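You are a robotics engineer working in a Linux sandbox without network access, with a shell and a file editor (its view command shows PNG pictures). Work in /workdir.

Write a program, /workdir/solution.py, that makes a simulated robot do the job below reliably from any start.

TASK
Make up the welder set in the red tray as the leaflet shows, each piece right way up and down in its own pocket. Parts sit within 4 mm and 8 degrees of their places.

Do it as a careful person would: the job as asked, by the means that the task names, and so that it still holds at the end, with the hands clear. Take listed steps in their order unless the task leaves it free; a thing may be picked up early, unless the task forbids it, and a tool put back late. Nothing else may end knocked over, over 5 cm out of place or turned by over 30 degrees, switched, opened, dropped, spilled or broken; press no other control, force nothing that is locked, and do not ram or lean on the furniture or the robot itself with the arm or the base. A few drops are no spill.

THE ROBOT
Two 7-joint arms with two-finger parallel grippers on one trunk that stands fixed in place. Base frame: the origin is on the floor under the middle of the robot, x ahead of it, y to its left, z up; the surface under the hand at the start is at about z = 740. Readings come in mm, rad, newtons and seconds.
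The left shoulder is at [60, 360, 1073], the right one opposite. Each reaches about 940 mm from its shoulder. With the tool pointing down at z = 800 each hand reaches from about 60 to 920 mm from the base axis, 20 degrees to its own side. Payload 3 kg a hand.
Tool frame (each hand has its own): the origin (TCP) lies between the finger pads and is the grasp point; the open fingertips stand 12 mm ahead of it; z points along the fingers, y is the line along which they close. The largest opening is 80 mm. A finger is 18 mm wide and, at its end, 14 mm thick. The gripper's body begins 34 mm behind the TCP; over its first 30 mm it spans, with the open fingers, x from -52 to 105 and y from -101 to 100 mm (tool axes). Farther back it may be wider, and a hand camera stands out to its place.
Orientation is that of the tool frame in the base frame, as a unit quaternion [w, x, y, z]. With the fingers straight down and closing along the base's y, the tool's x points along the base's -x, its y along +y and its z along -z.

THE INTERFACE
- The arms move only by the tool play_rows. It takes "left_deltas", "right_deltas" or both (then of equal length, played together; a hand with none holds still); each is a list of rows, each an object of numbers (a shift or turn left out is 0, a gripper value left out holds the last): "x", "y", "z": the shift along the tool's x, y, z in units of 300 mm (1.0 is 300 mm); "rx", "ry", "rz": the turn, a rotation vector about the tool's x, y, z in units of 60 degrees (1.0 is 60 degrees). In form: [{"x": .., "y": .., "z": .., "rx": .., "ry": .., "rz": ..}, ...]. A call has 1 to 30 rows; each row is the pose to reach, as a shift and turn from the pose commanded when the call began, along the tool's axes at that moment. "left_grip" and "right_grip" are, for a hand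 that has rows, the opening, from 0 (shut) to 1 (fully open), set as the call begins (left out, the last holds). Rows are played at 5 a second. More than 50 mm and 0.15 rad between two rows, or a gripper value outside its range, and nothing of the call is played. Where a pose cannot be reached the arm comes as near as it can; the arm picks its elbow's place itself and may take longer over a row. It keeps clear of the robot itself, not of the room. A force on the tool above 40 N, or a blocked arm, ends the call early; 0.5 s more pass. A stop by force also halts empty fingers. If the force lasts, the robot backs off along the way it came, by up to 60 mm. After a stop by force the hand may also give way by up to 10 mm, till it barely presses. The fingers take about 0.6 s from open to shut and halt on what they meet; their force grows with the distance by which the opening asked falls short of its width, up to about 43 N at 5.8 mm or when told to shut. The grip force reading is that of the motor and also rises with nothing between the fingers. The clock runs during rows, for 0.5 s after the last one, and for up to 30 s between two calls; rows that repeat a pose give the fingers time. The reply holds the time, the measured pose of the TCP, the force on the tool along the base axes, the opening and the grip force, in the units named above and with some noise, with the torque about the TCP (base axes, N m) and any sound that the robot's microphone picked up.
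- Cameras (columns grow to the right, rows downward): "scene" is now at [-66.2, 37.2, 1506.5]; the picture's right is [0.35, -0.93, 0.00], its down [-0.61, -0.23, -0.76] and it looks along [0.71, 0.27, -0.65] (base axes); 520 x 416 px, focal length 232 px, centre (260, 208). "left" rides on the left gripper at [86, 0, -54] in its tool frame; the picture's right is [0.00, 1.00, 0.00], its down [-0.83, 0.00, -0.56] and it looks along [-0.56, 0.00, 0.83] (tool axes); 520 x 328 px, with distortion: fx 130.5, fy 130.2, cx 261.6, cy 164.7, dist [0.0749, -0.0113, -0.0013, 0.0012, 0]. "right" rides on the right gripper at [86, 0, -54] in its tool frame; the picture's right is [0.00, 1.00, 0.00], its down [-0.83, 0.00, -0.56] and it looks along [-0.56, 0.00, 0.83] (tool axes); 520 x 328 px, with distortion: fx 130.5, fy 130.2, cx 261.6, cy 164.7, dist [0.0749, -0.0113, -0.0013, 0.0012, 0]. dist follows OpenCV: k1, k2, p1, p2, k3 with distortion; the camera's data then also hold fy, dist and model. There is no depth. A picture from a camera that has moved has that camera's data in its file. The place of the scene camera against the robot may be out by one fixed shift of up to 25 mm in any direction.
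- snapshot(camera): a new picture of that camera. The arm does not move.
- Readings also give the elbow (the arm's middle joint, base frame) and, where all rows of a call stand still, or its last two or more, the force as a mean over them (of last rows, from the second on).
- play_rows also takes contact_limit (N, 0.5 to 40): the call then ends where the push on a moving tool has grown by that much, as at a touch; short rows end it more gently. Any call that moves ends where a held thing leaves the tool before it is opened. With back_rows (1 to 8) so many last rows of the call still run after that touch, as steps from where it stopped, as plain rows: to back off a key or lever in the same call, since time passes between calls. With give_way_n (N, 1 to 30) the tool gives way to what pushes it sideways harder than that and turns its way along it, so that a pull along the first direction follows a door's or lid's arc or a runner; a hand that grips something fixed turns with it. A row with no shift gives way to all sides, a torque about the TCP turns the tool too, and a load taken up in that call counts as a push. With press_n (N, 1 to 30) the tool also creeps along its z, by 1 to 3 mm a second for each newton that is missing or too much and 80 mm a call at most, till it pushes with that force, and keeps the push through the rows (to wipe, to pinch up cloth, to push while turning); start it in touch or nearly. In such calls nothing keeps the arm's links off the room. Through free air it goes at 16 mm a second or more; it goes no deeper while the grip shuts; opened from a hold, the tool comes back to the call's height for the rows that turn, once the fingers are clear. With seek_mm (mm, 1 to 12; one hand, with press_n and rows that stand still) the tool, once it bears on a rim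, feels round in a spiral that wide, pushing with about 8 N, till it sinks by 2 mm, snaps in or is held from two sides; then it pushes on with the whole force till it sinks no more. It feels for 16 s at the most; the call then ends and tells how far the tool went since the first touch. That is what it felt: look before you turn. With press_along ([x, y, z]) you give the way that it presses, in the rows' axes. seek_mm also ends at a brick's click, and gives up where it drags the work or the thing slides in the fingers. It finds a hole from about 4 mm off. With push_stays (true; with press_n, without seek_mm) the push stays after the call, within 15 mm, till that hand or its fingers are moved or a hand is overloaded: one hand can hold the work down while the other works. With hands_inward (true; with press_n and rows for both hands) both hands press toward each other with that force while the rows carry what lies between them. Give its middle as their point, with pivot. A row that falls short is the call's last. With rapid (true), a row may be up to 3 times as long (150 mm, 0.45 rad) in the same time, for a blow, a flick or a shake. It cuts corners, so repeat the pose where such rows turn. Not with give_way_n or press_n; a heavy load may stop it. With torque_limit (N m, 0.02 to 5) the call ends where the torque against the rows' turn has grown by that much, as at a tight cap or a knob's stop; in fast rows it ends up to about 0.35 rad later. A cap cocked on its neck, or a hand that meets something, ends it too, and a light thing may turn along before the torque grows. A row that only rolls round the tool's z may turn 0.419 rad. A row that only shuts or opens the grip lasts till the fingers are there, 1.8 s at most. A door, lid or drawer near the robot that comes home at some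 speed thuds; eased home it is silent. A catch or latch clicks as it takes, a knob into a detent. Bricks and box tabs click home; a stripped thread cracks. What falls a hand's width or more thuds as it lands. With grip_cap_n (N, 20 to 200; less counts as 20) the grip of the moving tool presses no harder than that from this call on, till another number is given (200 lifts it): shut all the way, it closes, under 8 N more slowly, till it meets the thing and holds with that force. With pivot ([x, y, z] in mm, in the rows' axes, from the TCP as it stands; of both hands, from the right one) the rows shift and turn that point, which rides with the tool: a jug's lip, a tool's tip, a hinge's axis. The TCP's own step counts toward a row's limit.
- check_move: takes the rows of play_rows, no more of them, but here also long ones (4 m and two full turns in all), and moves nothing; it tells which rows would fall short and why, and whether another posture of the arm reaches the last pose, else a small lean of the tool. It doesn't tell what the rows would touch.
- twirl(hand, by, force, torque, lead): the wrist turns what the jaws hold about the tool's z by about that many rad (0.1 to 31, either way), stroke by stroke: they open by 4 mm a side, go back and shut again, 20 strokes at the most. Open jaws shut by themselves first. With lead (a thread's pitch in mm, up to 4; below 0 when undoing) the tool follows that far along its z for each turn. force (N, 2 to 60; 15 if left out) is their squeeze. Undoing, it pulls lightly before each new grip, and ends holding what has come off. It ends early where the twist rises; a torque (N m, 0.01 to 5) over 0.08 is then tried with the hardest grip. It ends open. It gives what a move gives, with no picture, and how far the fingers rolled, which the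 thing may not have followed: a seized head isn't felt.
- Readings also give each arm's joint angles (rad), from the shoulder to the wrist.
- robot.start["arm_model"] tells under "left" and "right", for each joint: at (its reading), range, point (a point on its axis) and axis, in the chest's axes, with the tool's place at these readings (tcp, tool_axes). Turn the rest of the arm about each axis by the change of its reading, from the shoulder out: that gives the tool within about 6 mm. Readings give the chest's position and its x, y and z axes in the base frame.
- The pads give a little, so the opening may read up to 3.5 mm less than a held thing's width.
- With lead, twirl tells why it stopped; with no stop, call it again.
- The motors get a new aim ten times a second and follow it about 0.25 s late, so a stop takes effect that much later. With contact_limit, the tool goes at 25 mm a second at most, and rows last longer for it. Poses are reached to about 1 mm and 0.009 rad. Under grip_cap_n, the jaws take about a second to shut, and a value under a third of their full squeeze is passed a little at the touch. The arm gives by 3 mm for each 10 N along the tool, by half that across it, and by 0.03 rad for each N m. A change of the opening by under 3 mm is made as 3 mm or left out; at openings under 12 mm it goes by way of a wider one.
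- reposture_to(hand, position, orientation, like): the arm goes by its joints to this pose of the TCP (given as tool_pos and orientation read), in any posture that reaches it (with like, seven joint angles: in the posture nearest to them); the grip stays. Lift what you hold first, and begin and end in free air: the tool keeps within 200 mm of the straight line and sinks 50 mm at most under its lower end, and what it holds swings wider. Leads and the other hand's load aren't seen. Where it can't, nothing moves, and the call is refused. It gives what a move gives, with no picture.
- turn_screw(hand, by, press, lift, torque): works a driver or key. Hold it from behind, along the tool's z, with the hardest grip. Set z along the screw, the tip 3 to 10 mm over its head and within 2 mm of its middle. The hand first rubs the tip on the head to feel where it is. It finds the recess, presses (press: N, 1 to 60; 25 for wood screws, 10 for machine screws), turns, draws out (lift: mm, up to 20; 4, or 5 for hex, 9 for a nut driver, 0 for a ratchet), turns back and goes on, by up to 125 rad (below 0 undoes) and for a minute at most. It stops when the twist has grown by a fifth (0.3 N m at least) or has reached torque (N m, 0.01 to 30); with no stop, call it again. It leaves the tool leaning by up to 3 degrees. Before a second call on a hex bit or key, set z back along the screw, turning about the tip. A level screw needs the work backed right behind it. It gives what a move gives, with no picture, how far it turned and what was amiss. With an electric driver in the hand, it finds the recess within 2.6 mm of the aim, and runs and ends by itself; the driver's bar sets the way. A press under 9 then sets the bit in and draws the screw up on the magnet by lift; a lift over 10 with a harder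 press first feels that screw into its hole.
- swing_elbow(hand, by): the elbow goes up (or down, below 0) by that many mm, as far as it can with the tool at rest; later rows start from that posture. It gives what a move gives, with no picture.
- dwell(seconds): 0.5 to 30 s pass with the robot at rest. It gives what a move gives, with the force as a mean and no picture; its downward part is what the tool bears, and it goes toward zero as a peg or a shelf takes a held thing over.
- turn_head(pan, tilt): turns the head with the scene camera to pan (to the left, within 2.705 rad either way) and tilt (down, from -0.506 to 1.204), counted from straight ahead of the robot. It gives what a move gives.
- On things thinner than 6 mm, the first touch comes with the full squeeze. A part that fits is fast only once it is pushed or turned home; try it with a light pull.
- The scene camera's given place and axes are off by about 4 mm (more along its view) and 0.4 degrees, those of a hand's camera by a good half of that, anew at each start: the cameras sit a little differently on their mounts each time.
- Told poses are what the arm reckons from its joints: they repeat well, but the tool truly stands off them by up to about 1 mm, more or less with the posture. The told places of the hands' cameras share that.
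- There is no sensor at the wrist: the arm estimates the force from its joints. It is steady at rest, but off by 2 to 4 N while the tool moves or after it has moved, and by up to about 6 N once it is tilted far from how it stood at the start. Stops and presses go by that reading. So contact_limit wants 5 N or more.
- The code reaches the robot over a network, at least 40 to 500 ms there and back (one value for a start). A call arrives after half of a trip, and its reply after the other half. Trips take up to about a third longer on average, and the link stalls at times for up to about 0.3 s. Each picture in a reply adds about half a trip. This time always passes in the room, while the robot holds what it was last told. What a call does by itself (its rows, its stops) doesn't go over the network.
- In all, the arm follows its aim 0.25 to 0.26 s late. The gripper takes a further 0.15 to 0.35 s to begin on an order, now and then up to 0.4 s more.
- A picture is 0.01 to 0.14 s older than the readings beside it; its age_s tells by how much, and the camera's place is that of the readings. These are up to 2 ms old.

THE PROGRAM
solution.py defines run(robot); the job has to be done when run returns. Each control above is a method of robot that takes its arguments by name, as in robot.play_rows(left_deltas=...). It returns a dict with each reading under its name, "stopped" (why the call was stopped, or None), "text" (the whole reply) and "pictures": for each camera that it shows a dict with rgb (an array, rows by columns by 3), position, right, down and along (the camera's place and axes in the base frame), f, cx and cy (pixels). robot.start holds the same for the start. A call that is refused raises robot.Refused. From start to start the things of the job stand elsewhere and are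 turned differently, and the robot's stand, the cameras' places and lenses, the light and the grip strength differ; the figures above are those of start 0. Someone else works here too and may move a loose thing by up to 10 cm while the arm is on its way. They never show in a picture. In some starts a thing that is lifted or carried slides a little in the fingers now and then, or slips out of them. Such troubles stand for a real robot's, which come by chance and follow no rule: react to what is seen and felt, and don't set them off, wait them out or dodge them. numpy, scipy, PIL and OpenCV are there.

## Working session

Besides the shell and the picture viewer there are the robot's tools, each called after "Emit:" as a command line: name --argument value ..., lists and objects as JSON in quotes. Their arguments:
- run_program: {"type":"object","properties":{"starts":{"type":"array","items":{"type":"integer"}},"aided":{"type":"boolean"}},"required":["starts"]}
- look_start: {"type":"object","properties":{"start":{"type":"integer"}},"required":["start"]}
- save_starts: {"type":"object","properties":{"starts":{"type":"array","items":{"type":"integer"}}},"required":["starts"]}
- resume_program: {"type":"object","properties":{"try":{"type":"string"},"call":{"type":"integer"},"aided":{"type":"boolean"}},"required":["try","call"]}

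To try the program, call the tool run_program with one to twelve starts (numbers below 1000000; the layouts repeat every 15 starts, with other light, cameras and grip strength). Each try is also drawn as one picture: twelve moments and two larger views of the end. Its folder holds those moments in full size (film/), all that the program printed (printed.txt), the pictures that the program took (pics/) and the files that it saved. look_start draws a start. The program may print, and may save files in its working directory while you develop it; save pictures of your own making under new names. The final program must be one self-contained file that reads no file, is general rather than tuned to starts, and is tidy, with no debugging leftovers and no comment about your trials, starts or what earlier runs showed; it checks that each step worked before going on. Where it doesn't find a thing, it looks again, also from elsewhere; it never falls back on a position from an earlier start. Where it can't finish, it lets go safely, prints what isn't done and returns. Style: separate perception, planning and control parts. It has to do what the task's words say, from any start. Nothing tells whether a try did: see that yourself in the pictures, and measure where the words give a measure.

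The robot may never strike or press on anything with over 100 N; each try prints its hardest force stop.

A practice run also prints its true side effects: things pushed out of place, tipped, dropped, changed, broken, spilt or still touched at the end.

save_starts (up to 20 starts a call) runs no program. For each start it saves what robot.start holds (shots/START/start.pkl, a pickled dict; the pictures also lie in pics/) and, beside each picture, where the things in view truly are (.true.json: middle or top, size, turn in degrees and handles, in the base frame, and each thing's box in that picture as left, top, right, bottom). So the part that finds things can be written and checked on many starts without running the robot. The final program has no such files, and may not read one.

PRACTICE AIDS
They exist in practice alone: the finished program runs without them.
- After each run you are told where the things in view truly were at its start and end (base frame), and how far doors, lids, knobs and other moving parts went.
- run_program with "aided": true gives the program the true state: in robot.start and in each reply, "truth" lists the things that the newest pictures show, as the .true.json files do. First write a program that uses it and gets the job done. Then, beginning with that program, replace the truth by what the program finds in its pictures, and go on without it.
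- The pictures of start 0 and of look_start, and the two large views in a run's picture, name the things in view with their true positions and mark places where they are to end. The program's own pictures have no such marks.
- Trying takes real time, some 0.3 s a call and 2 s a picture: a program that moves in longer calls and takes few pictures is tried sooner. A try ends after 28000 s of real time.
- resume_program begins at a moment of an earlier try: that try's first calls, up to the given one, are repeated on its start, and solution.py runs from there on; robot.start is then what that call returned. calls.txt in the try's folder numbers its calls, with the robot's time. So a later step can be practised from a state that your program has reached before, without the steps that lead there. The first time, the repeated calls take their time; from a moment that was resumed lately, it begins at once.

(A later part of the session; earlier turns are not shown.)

```bash
cd /workdir && ls -la . src dev runs && cat src/00_geometry.py src/10_set.py
```

```text
.:
total 44
drwxr-xr-x  9 agent agent 4096 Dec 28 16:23 .
drwxr-xr-x 22 root  root  4096 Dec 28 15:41 ..
drwxr-xr-x  2 agent agent 4096 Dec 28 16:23 dev
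drwxr-xr-x  2 agent agent 4096 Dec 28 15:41 pics
drwxr-xr-x 21 agent agent 4096 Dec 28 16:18 runs
drwxr-xr-x 17 agent agent 4096 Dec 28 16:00 shots
-rw-r--r--  1 agent agent 2184 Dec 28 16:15 solution.py
drwxr-xr-x  2 agent agent 4096 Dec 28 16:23 src
drwxr-xr-x  3 agent agent 4096 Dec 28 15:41 start0
drwxr-xr-x  2 agent agent 4096 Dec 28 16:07 v

dev:
total 62372
drwxr-xr-x 2 agent agent     4096 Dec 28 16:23 .
drwxr-xr-x 9 agent agent     4096 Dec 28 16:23 ..
-rw-r--r-- 1 agent agent     3846 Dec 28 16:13 ba_tray.py
-rw-r--r-- 1 agent agent     1764 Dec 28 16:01 base.py
-rw-r--r-- 1 agent agent      294 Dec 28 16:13 cal.pkl
-rw-r--r-- 1 agent agent     2063 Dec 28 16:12 cam0.py
-rw-r--r-- 1 agent agent      497 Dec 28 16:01 e1.py
-rw-r--r-- 1 agent agent     1588 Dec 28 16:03 e2.py
-rw-r--r-- 1 agent agent     1404 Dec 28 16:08 e3.py
-rw-r--r-- 1 agent agent      576 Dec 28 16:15 e4.py
-rw-r--r-- 1 agent agent     1675 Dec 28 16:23 lib.py
-rw-r--r-- 1 agent agent      569 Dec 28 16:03 mont.py
-rw-r--r-- 1 agent agent 63816291 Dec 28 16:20 survey.pkl

runs:
total 84
drwxr-xr-x 21 agent agent 4096 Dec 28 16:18 .
drwxr-xr-x  9 agent agent 4096 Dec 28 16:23 ..
drwxr-xr-x  3 agent agent 4096 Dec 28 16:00 002_start1
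drwxr-xr-x  4 agent agent 4096 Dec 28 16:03 003_start0
drwxr-xr-x  4 agent agent 4096 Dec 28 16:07 004_start0
drwxr-xr-x  4 agent agent 4096 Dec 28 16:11 005_start4
drwxr-xr-x  4 agent agent 4096 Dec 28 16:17 006_start1
drwxr-xr-x  4 agent agent 4096 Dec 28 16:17 006_start2
drwxr-xr-x  4 agent agent 4096 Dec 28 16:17 006_start6
drwxr-xr-x  4 agent agent 4096 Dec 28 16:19 007_start0
drwxr-xr-x  4 agent agent 4096 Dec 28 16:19 007_start10
drwxr-xr-x  4 agent agent 4096 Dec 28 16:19 007_start11
drwxr-xr-x  4 agent agent 4096 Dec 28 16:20 007_start12
drwxr-xr-x  4 agent agent 4096 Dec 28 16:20 007_start13
drwxr-xr-x  4 agent agent 4096 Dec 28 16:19 007_start14
drwxr-xr-x  4 agent agent 4096 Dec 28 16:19 007_start3
drwxr-xr-x  4 agent agent 4096 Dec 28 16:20 007_start4
drwxr-xr-x  4 agent agent 4096 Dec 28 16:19 007_start5
drwxr-xr-x  4 agent agent 4096 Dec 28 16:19 007_start7
drwxr-xr-x  4 agent agent 4096 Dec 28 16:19 007_start8
drwxr-xr-x  4 agent agent 4096 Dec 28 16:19 007_start9

src:
total 32
drwxr-xr-x 2 agent agent  4096 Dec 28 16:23 .
drwxr-xr-x 9 agent agent  4096 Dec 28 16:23 ..
-rw-r--r-- 1 agent agent  2330 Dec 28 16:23 00_geometry.py
-rw-r--r-- 1 agent agent  5615 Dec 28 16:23 10_set.py
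-rw-r--r-- 1 agent agent 11082 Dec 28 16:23 20_view.py
"""Makes up the welder set in its moulded tray, in the leaflet's order.

The left arm does the work, guided by its hand camera; the right arm stands aside.
Lengths are in mm, angles in rad, and poses are 4 x 4 matrices in the base frame.

Parts of this file: geometry, the set, perception, planning, control, the job.
"""

from dataclasses import dataclass
from functools import lru_cache
from itertools import product

import cv2
import numpy as np
from scipy import ndimage
from scipy.optimize import linear_sum_assignment
from scipy.spatial.transform import Rotation

# ======================================================================================
# Geometry
# ======================================================================================

DEG = np.pi / 180
TABLE_Z = 740.0


def shift(x=0.0, y=0.0, z=0.0):
    pose = np.eye(4)
    pose[:3, 3] = x, y, z
    return pose


def turn(x=0.0, y=0.0, z=0.0):
    """The turn by a rotation vector."""
    pose = np.eye(4)
    pose[:3, :3] = cv2.Rodrigues(np.array([x, y, z], float))[0]
    return pose


def step(twist):
    """The pose given by three shifts and a rotation vector."""
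    return shift(*twist[:3]) @ turn(*twist[3:])


def twist_of(pose):
    return np.r_[pose[:3, 3], Rotation.from_matrix(pose[:3, :3]).as_rotvec()]


def inverse(pose):
    return np.linalg.inv(pose)


def apply(pose, points):
    return np.asarray(points, float) @ pose[:3, :3].T + pose[:3, 3]


def on_table(x, y, yaw=0.0):
    return shift(x, y, TABLE_Z) @ turn(z=yaw)


def yaw_of(pose):
    return np.arctan2(pose[1, 0], pose[0, 0])


def tilt_of(pose):
    return np.arccos(np.clip(pose[2, 2], -1, 1))


def wrap(angle):
    return (angle + np.pi) % (2 * np.pi) - np.pi


def distance(a, b):
    return np.linalg.norm(a[:3, 3] - b[:3, 3])


def angle_between(a, b):
    return np.linalg.norm(twist_of(inverse(a) @ b)[3:])


def circle(radius, z, x=0.0, y=0.0, corners=32):
    angles = (np.arange(corners) + 0.5) * 2 * np.pi / corners
    return np.c_[x + radius * np.cos(angles), y + radius * np.sin(angles), np.full(corners, z)]


def lathe(*profile):
    """The corners of a convex turned body from its (radius, z) pairs."""
    return np.vstack([circle(radius, z) for radius, z in profile])


def box(xs, ys, zs):
    return np.array(list(product(xs, ys, zs)), float)


# ======================================================================================
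# The set: shapes of the tray, the pieces and the leaflet, and what goes where
# ======================================================================================

# Mixes of the white-balanced red, green and blue that rise on leaving a colour.
CONTRAST = {
    "dark": (1.0, 0.0, 0.0),
    "hole": (0.0, 1.0, 0.0),
    "red": (-1.0, 1.0, 0.0),
    "green": (1.0, -1.0, 0.0),
    "blue": (1.0, 0.0, -1.0),
    "yellow": (0.0, -1.0, 1.0),
    "light": (0.0, 0.0, -1.0),
    "paper": (1.5, 0.0, -1.5),
}


@dataclass(eq=False)
class Outline:
    """Convex bodies of one colour whose common silhouette shows as an edge.

    A mark is flat, faces along `facing` and shows from that side only.
    """
    colour: str
    bodies: list
    facing: tuple = None


@dataclass(eq=False)
class Shape:
    """A rigid thing, its origin under its middle. The first outline is the main one."""
    outlines: list
    others: tuple = ()

    @property
    def bodies(self):
        solid = [outline for outline in self.outlines if outline.facing is None]
        return [body for outline in solid for body in outline.bodies] + list(self.others)


@dataclass(eq=False)
class Piece:
    name: str
    kind: str
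    shape: Shape
    pocket: tuple       # its middle, in the tray's frame
    depth: float        # of the pocket
    width: float        # between the fingers
    top: float          # height of the faces that the fingers hold


UP = (0.0, 0.0, 1.0)
TRAY_TOP = 24.0
DIE_SIZES = {20: (-134, 28), 25: (-80, 30), 32: (-18, 33), 40: (52, 36)}


def socket_die(size):
    x, height = DIE_SIZES[size]
    radius = size / 2 + 6
    shape = Shape([Outline("dark", [lathe((radius, 0.5), (radius, height - 0.5))]),
                   Outline("dark", [circle(size / 2, height)], UP)])
    return Piece(f"{size} mm socket die", "die", shape, (x, -27), 12, 2 * radius, height)


def spigot_die(size):
    x, height = DIE_SIZES[size]
    radius, height = size / 2, height + 2
    shape = Shape([Outline("dark", [lathe((radius + 3, 0.5), (radius + 3, 8)),
                                    lathe((radius, 8), (radius, height - 0.5))]),
                   Outline("dark", [circle(7, height)], UP)])
    return Piece(f"{size} mm spigot die", "die", shape, (x, -87), 10, size, height)


def tape_measure():
    shape = Shape([Outline("blue", [lathe((25, 0), (26, 1), (26, 19), (25, 20))]),
                   Outline("light", [circle(10, 21)], UP)])
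    return Piece("tape measure", "tape", shape, (-108, 28), 10, 52, 20)


def wax_marker():
    section = circle(8 / np.cos(np.pi / 8), 0, corners=8)
    halves = [np.array([(x, y, z + 8) for x, z, _ in section for y in ends])
              for ends in ((-49, -8), (8, 49))]
    shape = Shape([Outline("yellow", halves)], (box((-8, 8), (-8, 8), (0, 16)),))
    return Piece("wax marker", "marker", shape, (149, -62), 8, 16, 16)


def welder_stand():
    horns = [np.array([(side * x, end * y, z) for y in (45.5, 48)
                       for x, z in ((7, 23), (20, 23), (20, 38), (15, 38))])
             for side, end in product((-1, 1), repeat=2)]
    shape = Shape([Outline("dark", [box((-20, 20), (-48, 48), (0, 24))] + horns)])
    return Piece("welder stand", "stand", shape, (112, -62), 14, 40, 24)


def pipe_welder():
    housing = np.array([(x, y, z) for z in (0, 43)
                        for x, y in ((-57, -46), (-7, -47), (-7, 52), (-57, 49))])
    foot = box((-60, -49), (-52, 0), (0, 43))
    handle = np.array([(x, y + 21, z + 21) for y, z, _ in circle(15, 0) for x in (-7, 118)])
    blade = np.array([(x, 21 + side * y, z) for z in (12, 31) for side in (-1, 1)
                      for x, y in ((-144.5, 12), (-140, 16.5), (-76, 19))])
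    screws = [circle(3.5, 43, x, y, 12) for x, y in ((-29, 45.5), (-43, -40), (-14, -41))]
    bores = [circle(3.5, 31, x, 21, 12) for x in (-129, -104)]
    collar = box((-75, -57), (0, 43), (4, 39))
    grille = box((-66, -57), (-50, 0), (0, 39))
    knob = lathe((11, 43), (11, 56)) + (-29, -3, 0)
    cord = box((10, 125), (-47, -15), (0, 34))
    lead = box((118, 144.5), (-30, 26), (10, 26))
    shape = Shape([Outline("green", [housing, foot, handle]), Outline("light", [blade]),
                   Outline("hole", screws + bores, UP)], (collar, grille, knob, cord, lead))
    return Piece("pipe welder", "welder", shape, (0.7, 59.1), 16, 50, 43)


PIECES = ([socket_die(size) for size in DIE_SIZES] + [spigot_die(size) for size in DIE_SIZES]
          + [tape_measure(), wax_marker(), welder_stand(), pipe_welder()])


def moulded_tray():
    slab = np.vstack([circle(6, z, x, y, 12)
                      for x, y, z in product((-159, 159), (-119, 119), (0, TRAY_TOP))])
    wells = [circle(piece.shape.bodies[0][:, 0].max() + 0.8, TRAY_TOP, *piece.pocket)
             for piece in PIECES if piece.kind in ("die", "tape")]
    slots = [box(xs, ys, (TRAY_TOP,)) for xs, ys in (
        ((91.2, 132.8), (-110.7, -13.3)), ((139.9, 158.1), (-111.9, -12.1)),
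        ((-145.0, -60.0), (64.4, 103.6)), ((-74.5, -2.9), (57.7, 112.0)),
        ((-66.5, -2.9), (6.2, 70.0)), ((-10.0, 146.4), (10.6, 103.2)))]
    return Shape([Outline("red", [slab]), Outline("dark", wells + slots, UP)])


TRAY = moulded_tray()
LEAFLET = Shape([Outline("paper", [np.array([(x, y, z) for x in (-210, 210)
                                             for y, z in ((-96, 0), (57, 265), (96, 0))])])])


def seat(piece, tray):
    """The pose of a piece that is down in its pocket."""
    return tray @ shift(*piece.pocket, TRAY_TOP - piece.depth)
```

```bash
cd /workdir && cat src/20_view.py dev/lib.py dev/base.py dev/e4.py; nproc; free -g
```

```text
# ======================================================================================
# Perception, 1: pictures, and fitting a shape's edges to them
# ======================================================================================

class Camera:
    """What is learnt about the hand camera while the program runs."""

    def __init__(self):
        self.correction = np.eye(4)     # from its told pose to its true one
        self.slack = 6.0                # how far that may still be out
        self.table_colour = np.ones(3)


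class View:
    """One picture of the hand camera, with the pose and opening of the hand."""

    def __init__(self, picture, camera, tool, opening):
        self.camera, self.tool, self.opening = camera, tool, opening
        self.rgb = cv2.GaussianBlur(np.asarray(picture["rgb"], np.float32), (0, 0), 0.6)
        self.focal = np.array([picture["f"], picture.get("fy", picture["f"])])
        self.centre = np.array([picture["cx"], picture["cy"]]) - 0.5
        self.distortion = np.array(picture.get("dist", np.zeros(5)), float)
        self.told = shift(*picture["position"])
        axes = np.array([picture[axis] for axis in ("right", "down", "along")], float).T
        self.told[:3, :3] = Rotation.from_matrix(axes).as_matrix()

    @property
    def pose(self):
        return self.told @ self.camera.correction

    def project(self, points):
        """Pixels of points; those far outside the lens's field land outside the picture."""
        local = apply(inverse(self.pose), points)
        x, y = (local[:, :2] / np.maximum(local[:, 2:], 1e-3)).T
        k1, k2, p1, p2, k3 = self.distortion
        r2 = np.minimum(x * x + y * y, 5.0)
        gain = 1 + r2 * (k1 + r2 * (k2 + r2 * k3))
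        bent = np.c_[x * gain + 2 * p1 * x * y + p2 * (r2 + 2 * x * x),
                     y * gain + 2 * p2 * x * y + p1 * (r2 + 2 * y * y)]
        return np.where(r2[:, None] < 5.0, bent * self.focal + self.centre, -1e3)

    def colours(self, pixels):
        """White-balanced colours at pixels; the table is about (1, 1, 1)."""
        rows, columns = pixels[..., 1], pixels[..., 0]
        planes = [ndimage.map_coordinates(self.rgb[..., k], [rows, columns], order=1,
                                          mode="nearest") for k in range(3)]
        return np.stack(planes, -1) / self.camera.table_colour

    def sees(self, points, covers=()):
        """Which points are in the picture, clear of the gripper and of the given bodies."""
        pixels = self.project(points)
        seen = np.all((pixels > 3) & (pixels < np.array(self.rgb.shape[1::-1]) - 4), axis=1)
        seen[seen] = ~self._behind_gripper(points[seen])
        for body in covers:
            seen[seen] = ~self.overlaps(points[seen], body, 1.5)
        return seen

    def _behind_gripper(self, points):
        to_tool = inverse(self.tool)
        eye = apply(to_tool, self.pose[:3, 3])
        rays = apply(to_tool, points) - eye
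        margin = 1.5 + self.camera.slack
        hidden = np.zeros(len(points), bool)
        for x in (9.0, 3.0, -3.0, -9.0):
            _, y, z = (eye + rays * (x - eye[0]) / np.minimum(rays[:, :1], -1e-3)).T
            outward = abs(y) - self.opening / 2
            thickness = 14 + 12 * np.clip((-z - 4) / 17, 0, 1)
            hidden |= (z < 11 + margin) & (outward > -margin) & (outward < thickness + margin)
            hidden |= z < -32 + margin
        return hidden

    def flatten(self, points):
        """Central projection onto a level plane, where silhouettes are easy to find."""
        rays = points - self.pose[:3, 3]
        drop = np.maximum(-rays[:, 2:], 5.0)
        return rays[:, :2] / drop, drop[:, 0]

    def silhouette(self, body):
        """Indices of a convex body's corners along its silhouette, anticlockwise from above."""
        return cv2.convexHull(self.flatten(body)[0].astype(np.float32), returnPoints=False)[:, 0]

    def overlaps(self, points, body, margin):
        """Which points lie within the margin of a convex body's silhouette."""
        corners = self.flatten(body)[0][self.silhouette(body)]
        sides = np.roll(corners, -1, axis=0) - corners
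        normals = sides[:, ::-1] * (1, -1) / (np.linalg.norm(sides, axis=1)[:, None] + 1e-12)
        flat, drop = self.flatten(points)
        beyond = flat @ normals.T - np.sum(corners * normals, axis=1)
        return beyond.max(axis=1, initial=-np.inf) * drop < margin


@dataclass
class Edges:
    """Edge measurements along a shape's outline."""
    points: np.ndarray      # on the shape
    slopes: np.ndarray      # pixels that the edge moves outward for each mm a point moves
    misses: np.ndarray      # pixels that the picture's edge lies further out
    found: np.ndarray       # whether the picture has an edge there at all


def outline_points(view, outline, pose):
    """Points along an outline's silhouette, and the direction it runs in at each."""
    bodies = [apply(pose, body) for body in outline.bodies]
    eye = view.pose[:3, 3]
    points, tangents = [], []
    for body in bodies:
        corners = body[view.silhouette(body)]
        sides = np.roll(corners, -1, axis=0) - corners
        marks = np.r_[0, np.cumsum(np.linalg.norm(np.cross(sides, eye - corners), axis=1)
                                   / np.sum((eye - corners) ** 2, axis=1))] * view.focal[0]
        count = int(np.clip(marks[-1] / 2.0, 10, 250))
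        places = (np.arange(count) + 0.5) * marks[-1] / count
        side = np.searchsorted(marks, places) - 1
        share = (places - marks[side]) / (marks[side + 1] - marks[side])
        along = corners[side] + sides[side] * share[:, None]
        keep = np.ones(count, bool)
        for other in bodies:
            if other is not body and bounds_meet(view, body, other):
                keep &= ~view.overlaps(along, other, 0.5)
        if outline.facing is not None:
            sight = eye - along
            keep &= sight @ (pose[:3, :3] @ outline.facing) > 0.3 * np.linalg.norm(sight, axis=1)
        points.append(along[keep])
        tangents.append(sides[side][keep])
    tangents = np.vstack(tangents)
    return np.vstack(points), tangents / np.linalg.norm(tangents, axis=1)[:, None]


def bounds_meet(view, a, b):
    a, b = view.flatten(a)[0], view.flatten(b)[0]
    return np.all(a.min(axis=0) <= b.max(axis=0)) and np.all(b.min(axis=0) <= a.max(axis=0))


def measure_edges(view, shape, pose, reach, covers=(), floor=-np.inf):
    """Looks for each outline of a shape within `reach` pixels of where the pose puts it."""
    places = np.arange(-reach - 0.5, reach + 0.51, 0.5)
    offsets = places[1:-1]
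    parts = []
    for outline in shape.outlines:
        points, tangents = outline_points(view, outline, pose)
        seen = view.sees(points, covers) & (points[:, 2] > floor)
        points, tangents = points[seen], tangents[seen]
        pixels = view.project(points)
        jacobian = np.stack([view.project(points + 0.01 * axis) - pixels
                             for axis in np.eye(3)], axis=2) / 0.01
        along = np.einsum("nij,nj->ni", jacobian, tangents)
        normals = along[:, ::-1] * (-1, 1) / (np.linalg.norm(along, axis=1)[:, None] + 1e-12)
        profiles = view.colours(pixels[:, None] + normals[:, None] * places[:, None])
        profiles = profiles @ CONTRAST[outline.colour]
        rise = profiles[:, 2:] - profiles[:, :-2]
        peaks = (rise[:, 1:-1] >= rise[:, :-2]) & (rise[:, 1:-1] > rise[:, 2:])
        merit = peaks * rise[:, 1:-1] * np.exp(-0.5 * (offsets[1:-1] / reach) ** 2)
        best = merit.argmax(axis=1) + 1
        before, peak, after = (rise[np.arange(len(best)), best + k] for k in (-1, 0, 1))
        fine = np.clip(0.25 * (after - before) / np.maximum(2 * peak - before - after, 1e-6),
                       -0.25, 0.25)
        parts.append((points, np.einsum("ni,nij->nj", normals, jacobian), offsets[best] + fine,
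                      merit.max(axis=1) > 0.035))
    return Edges(*(np.concatenate(column) for column in zip(*parts)))


def edge_equations(edges, frame):
    """How each edge moves when its point moves by a twist in the axes of a frame."""
    levers = edges.points - frame[:3, 3]
    return np.c_[edges.slopes @ frame[:3, :3], np.cross(levers, edges.slopes) @ frame[:3, :3]]


def solve_robustly(equations, misses, spread, offset, scale):
    """The step that best closes the misses, with outliers played down and a prior."""
    change = np.zeros(len(spread))
    prior = 1 / np.maximum(spread, 1e-7) ** 2
    for _ in range(5):
        weights = 1 / (1 + ((misses - equations @ change) / scale) ** 2)
        weighted = equations.T * weights
        change = np.linalg.solve(weighted @ equations + np.diag(prior),
                                 weighted @ misses - prior * offset)
    return change


@dataclass
class Fit:
    pose: np.ndarray
    score: float        # the share of the outline in view that has an edge right on it
    count: int          # of outline points in view


LYING_FLAT = np.array([30, 30, 0, 0, 0, 0.5])


def fit_shape(shape, views, pose, spread=LYING_FLAT, reach=6.0, frame=None, covers=(),
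              floor=-np.inf):
    """Moves a shape, by twists in the axes of `frame`, until its edges meet the pictures'.

    `spread` tells how far each of the six may go; the frame is level and at the shape
    unless given.
    """
    frame = shift(*pose[:3, 3]) if frame is None else frame
    twist, fitted = np.zeros(6), pose
    for span in np.geomspace(reach, 2.0, 3).round().tolist() + [2.0, 2.0]:
        edges = [measure_edges(view, shape, fitted, span, covers, floor) for view in views]
        moved = shift(*frame[:3, :3] @ twist[:3]) @ frame
        equations = np.vstack([edge_equations(e, moved)[e.found] for e in edges])
        misses = np.concatenate([e.misses[e.found] for e in edges])
        change = solve_robustly(equations, misses, spread, twist, span / 5)
        twist += change
        fitted = frame @ step(twist) @ inverse(frame) @ pose
    count = sum(len(e.found) for e in edges)
    score = np.sum(np.exp(-0.5 * ((misses - equations @ change) / 0.6) ** 2)) / max(count, 1)
    return Fit(fitted, score, count)


def calibrate(camera, views, tray, covers=()):
    """Finds the camera's true place on the hand from views of the tray; gives the tray's pose."""
    spread = np.array([5, 5, 5, 0.01, 0.01, 0.01, 30, 30, 1.0, 0, 0, 0.5])
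    for span in (5.0, 3.0, 2.0, 2.0):
        edges = [measure_edges(view, TRAY, tray, span, covers) for view in views]
        equations = np.vstack([np.c_[-edge_equations(e, view.pose), edge_equations(e, tray)][e.found]
                               for e, view in zip(edges, views)])
        misses = np.concatenate([e.misses[e.found] for e in edges])
        offset = np.r_[twist_of(camera.correction), 0, 0, tray[2, 3] - TABLE_Z, 0, 0, 0]
        change = solve_robustly(equations, misses, spread, offset, span / 5)
        camera.correction = camera.correction @ step(change[:6])
        tray = tray @ step(change[6:])
    camera.slack = 1.0
    return tray


import glob,pickle,re,sys,time
exec(''.join(open(f).read() for f in sorted(glob.glob('/workdir/src/*.py'))),globals())
np.set_printoptions(precision=2,suppress=True,linewidth=200)
MOUNT=shift(86.2,0,-54.1); MOUNT[:3,:3]=np.array([[0,1,0],[-.8265,0,-.5629],[-.5629,0,.8265]]).T
def mkview(p,cam,opening=80):
    v=View(p,cam,np.eye(4),opening); v.tool=v.told@inverse(MOUNT); v.raw=p['rgb']; return v
WORD={20:'twenty',25:'twenty-five',32:'thirty-two',40:'forty'}
def truename(p):
    if p.kind=='die':
        n,_,k,_=p.name.split(); return f'{WORD[int(n)]} millimetre {k} die'
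    return {'tape':'round tape measure','marker':'wax marker','stand':'welder stand','welder':'tested pipe welder'}[p.kind]
def truepose(T,name):
    t=[t for t in T if t['name']==name]
    return on_table(*t[0]['centre'][:2],t[0]['yaw']*DEG) if t else None
def draw(v,items,sc=3,covers=(),gamma=1.0,crop=None):
    im=cv2.resize((255*(v.raw[...,::-1]/255.)**gamma).astype(np.uint8),None,fx=sc,fy=sc,interpolation=cv2.INTER_CUBIC)
    for sh,po in items:
        e=measure_edges(v,sh,po,2.0,covers)
        for q,m,f in zip(v.project(e.points),e.misses,e.found):
            cv2.circle(im,tuple(int(round(a*8)) for a in (q+.5)*sc-.5),8,(255,255,0) if f and abs(m)<.7 else (0,255,255) if f else (255,0,255),-1,cv2.LINE_AA,3)
    if crop is not None:
        c=v.project(np.array([crop[0]],float))[0]; im=cv2.getRectSubPix(im,(crop[1]*sc,crop[2]*sc),tuple(map(float,c*sc)))
    return im[::-1,::-1].copy()
def sheet(ims,nc,path='/workdir/v/m1.png'):
    ims=list(ims)
    while len(ims)%nc: ims.append(ims[0]*0)
    cv2.imwrite(path,np.vstack([np.hstack(ims[i:i+nc]) for i in range(0,len(ims),nc)]))
import numpy as np, cv2, pickle
from scipy.spatial.transform import Rotation as Rot
DOWN=np.diag([-1.,1,-1])
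def rz(a): return Rot.from_euler('z',a,degrees=True).as_matrix()
def ry(a): return Rot.from_euler('y',a,degrees=True).as_matrix()
def rx(a): return Rot.from_euler('x',a,degrees=True).as_matrix()
CAM=np.array([86.,0,-54])
class Bot:
    def __init__(s,robot):
        s.r=robot; s.last=robot.start; s.log=[]
    def pose(s,h):
        q=s.last[h+'_orientation']
        return np.array(s.last[h+'_tool_pos'],float),Rot.from_quat([q[1],q[2],q[3],q[0]]).as_matrix()
    def move(s,h,p,R,grip=None,step=45,astep=0.14,**kw):
        while True:
            p0,R0=s.pose(h)
            d=R0.T@(np.asarray(p,float)-p0); rv=Rot.from_matrix(R0.T@R).as_rotvec()
            n=max(1,int(np.ceil(max(np.linalg.norm(d)/step,np.linalg.norm(rv)/astep))))
            rows=[dict(zip(['x','y','z','rx','ry','rz'],map(float,np.r_[d*k/n/300,rv*k/n/(np.pi/3)]))) for k in range(1,min(n,30)+1)]
            a={h+'_deltas':rows}
            if grip is not None: a[h+'_grip']=grip
            s.last=s.r.play_rows(**a,**kw)
            if s.last['stopped']: print('STOP',s.last['stopped'])
            if n<=30 or s.last['stopped']: break
        p1,R1=s.pose(h)
        print(h,'to',np.round(p,1),'err',np.round(p1-p,1),round(np.degrees(np.linalg.norm(Rot.from_matrix(R1.T@R).as_rotvec())),2),'pics',list(s.last.get('pictures',{})),s.last['clock'],s.last[h+'_joint angles'])
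        return s.last
    def cam_to(s,h,c,R): return s.move(h,np.asarray(c,float)-R@CAM,R)
    def snap(s,c,tag=''):
        r=s.r.snapshot(camera=c); s.log.append((tag,c,r['pictures'][c],{k:v for k,v in r.items() if k!='pictures'})); return r
    def save(s): pickle.dump(s.log,open('log.pkl','wb'))
def run(robot):
    b=Bot(robot)
    b.log.append(('start','left',robot.start['pictures']['left'],{'truth':robot.start['truth']}))
    b.move('right',[350,-450,1100],DOWN)
    def v(c,y,t,via=None):
        R=rz(y)@ry(t)@DOWN
        b.cam_to('left',c,R); b.snap('left','sv')
    v([420,740,1050],40,18)
    v([440,380,1050],0,10)
    v([420,60,1050],-40,18)
    b.move('left',[560,120,1060],rz(-110)@DOWN)
    v([760,60,1100],-200,15)
    v([720,400,1100],-180,10)
    v([720,760,1100],-150,15)
    b.move('left',[300,700,1100],rz(-50)@DOWN)
    b.snap('scene')
    b.save()
2
               total        used        free      shared  buff/cache   available
Mem:               3           0           3           0           0           3
Swap:              0           0           0
```

View /workdir/start0/pics/000_scene.png

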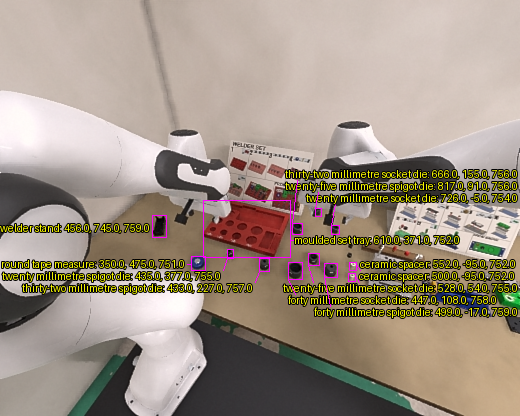

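```bash
cd /workdir && cat dev/mont.py; python3 -c "
import pickle
S=pickle.load(open('dev/survey.pkl','rb'))
for t in S[0][1]: print(t)
print(pickle.load(open('dev/cal.pkl','rb')))
"; python3 dev/mont.py 004_start0 1.5 2 8 9 10 11 12 13
```

```text
import cv2,pickle,numpy as np,sys
L=pickle.load(open(sys.argv[1]+'/log.pkl','rb'))
idx=[int(a) for a in sys.argv[4:]]; sc=float(sys.argv[2]); nc=int(sys.argv[3])
ims=[]
for i in idx:
    t,c,p,r=L[i][:4]
    im=p['rgb'][...,::-1]
    if c!='scene': im=im[::-1,::-1]
    im=cv2.resize(im,None,fx=sc,fy=sc,interpolation=cv2.INTER_CUBIC)
    cv2.putText(im,f'{i} {t}',(5,20),0,.7,(0,255,255),2); ims.append(im)
while len(ims)%nc: ims.append(ims[0]*0)
cv2.imwrite('v/m.png',np.vstack([np.hstack(ims[i:i+nc]) for i in range(0,len(ims),nc)]))
print(len(L),[l[0] for l in L])
{'name': 'moulded set tray', 'centre': [610.0, 371.0, 752.0], 'size': [330.0, 250.0, 24.0], 'yaw': -89.0, 'tilt': 0, 'foot_top_z': [740.0, 764.0]}
{'name': 'twenty millimetre socket die', 'centre': [726.0, -5.0, 754.0], 'size': [32.0, 32.0, 28.0], 'yaw': 95.0, 'tilt': 0, 'foot_top_z': [740.0, 768.0]}
{'name': 'twenty millimetre spigot die', 'centre': [435.0, 377.0, 755.0], 'size': [26.0, 26.0, 30.0], 'yaw': -40.0, 'tilt': 0, 'foot_top_z': [740.0, 770.0]}
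{'name': 'twenty-five millimetre socket die', 'centre': [528.0, 54.0, 755.0], 'size': [37.0, 37.0, 30.0], 'yaw': -78.0, 'tilt': 0, 'foot_top_z': [740.0, 770.0]}
{'name': 'twenty-five millimetre spigot die', 'centre': [817.0, 91.0, 756.0], 'size': [31.0, 31.0, 32.0], 'yaw': 130.0, 'tilt': 0, 'foot_top_z': [740.0, 772.0]}
{'name': 'thirty-two millimetre socket die', 'centre': [666.0, 155.0, 756.0], 'size': [44.0, 44.0, 33.0], 'yaw': -28.0, 'tilt': 0, 'foot_top_z': [740.0, 773.0]}
{'name': 'thirty-two millimetre spigot die', 'centre': [433.0, 227.0, 757.0], 'size': [38.0, 38.0, 35.0], 'yaw': -45.0, 'tilt': 0, 'foot_top_z': [740.0, 775.0]}
{'name': 'forty millimetre socket die', 'centre': [447.0, 108.0, 758.0], 'size': [52.0, 52.0, 36.0], 'yaw': -118.0, 'tilt': 0, 'foot_top_z': [740.0, 776.0]}
{'name': 'forty millimetre spigot die', 'centre': [499.0, -17.0, 759.0], 'size': [46.0, 46.0, 38.0], 'yaw': 162.0, 'tilt': 0, 'foot_top_z': [740.0, 778.0]}
{'name': 'tested pipe welder', 'centre': [743.0, 669.0, 768.0], 'size': [289.0, 104.0, 56.0], 'yaw': -1.0, 'tilt': 0, 'foot_top_z': [740.0, 796.0]}
{'name': 'welder stand', 'centre': [456.0, 745.0, 759.0], 'size': [40.0, 96.0, 38.0], 'yaw': -58.0, 'tilt': 0, 'foot_top_z': [740.0, 778.0]}
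{'name': 'wax marker', 'centre': [785.0, 796.0, 748.0], 'size': [16.0, 98.0, 16.0], 'yaw': -86.0, 'tilt': 0, 'foot_top_z': [740.0, 756.0]}
{'name': 'round tape measure', 'centre': [350.0, 475.0, 751.0], 'size': [52.0, 52.0, 22.0], 'yaw': -47.0, 'tilt': 0, 'foot_top_z': [740.0, 762.0]}
{'name': 'ceramic spacer', 'centre': [500.0, -95.0, 752.0], 'size': [18.0, 17.0, 24.0], 'yaw': -90.0, 'tilt': 0, 'foot_top_z': [740.0, 764.0]}
{'name': 'ceramic spacer', 'centre': [552.0, -95.0, 752.0], 'size': [18.0, 17.0, 24.0], 'yaw': -90.0, 'tilt': 0, 'foot_top_z': [740.0, 764.0]}
{'name': 'short spacer', 'centre': [605.0, -80.0, 747.0], 'size': [18.0, 17.0, 14.0], 'yaw': -90.0, 'tilt': 0, 'foot_top_z': [740.0, 754.0]}
{'name': 'mounting flange', 'centre': [515.0, -655.0, 747.0], 'size': [150.0, 58.0, 15.0], 'yaw': -90.0, 'tilt': 0, 'foot_top_z': [740.0, 755.0]}
{'name': 'heat shield', 'centre': [510.0, -225.0, 747.0], 'size': [140.0, 48.0, 15.0], 'yaw': -90.0, 'tilt': 0, 'foot_top_z': [740.0, 755.0]}
{'name': 'leaflet', 'centre': [859.0, 373.0, 873.0], 'size': [420.0, 193.0, 265.0], 'yaw': -88.0, 'tilt': 0, 'foot_top_z': [740.0, 1005.0]}
{'name': 'short spacer', 'centre': [657.0, -80.0, 747.0], 'size': [18.0, 17.0, 14.0], 'yaw': -90.0, 'tilt': 0, 'foot_top_z': [740.0, 754.0]}
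{'name': 'cartridge heater', 'centre': [675.0, -144.0, 776.0], 'size': [16.0, 16.0, 64.0], 'yaw': -90.0, 'tilt': 0, 'foot_top_z': [744.0, 808.0]}
[[ 6.03587521e+02  3.58653774e+02 -9.99212849e+01  1.23928959e+00
   1.89582535e+00 -5.98411385e+00 -5.35752535e-02 -5.45541124e-02
   2.21458412e-01]
 [ 6.09138610e+02  3.70913463e+02 -8.90623243e+01  1.29220274e+00
  -1.22953088e+00  2.01723435e-01 -2.61400846e-01  2.33853438e-01
  -2.56880265e-02]]Traceback (most recent call last):
  File "/workdir/dev/mont.py", line 2, in <module>
    L=pickle.load(open(sys.argv[1]+'/log.pkl','rb'))
                  ~~~~^^^^^^^^^^^^^^^^^^^^^^^^^^^^^
FileNotFoundError: [Errno 2] No such file or directory: '004_start0/log.pkl'
```

```bash
cd /workdir && python3 dev/mont.py runs/004_start0 1.5 2 8 9 10 11 12 13
```

```text
33 ['leaf', 'leaf', 'leaf', 'leaf', 'leaf', 'leaf', 'leaf', 'leaf', 'welder', 'welder', 'welder', 'welder', 'welder', 'welder', 'welder', 'stand', 'stand', 'stand', 'stand', 'stand', 'stand', 'tape', 'tape', 'tape', 'tape', 'marker', 'marker', 'sp32', 'sp32', 'sp32', 'so40', 'so40', 'so40']
```

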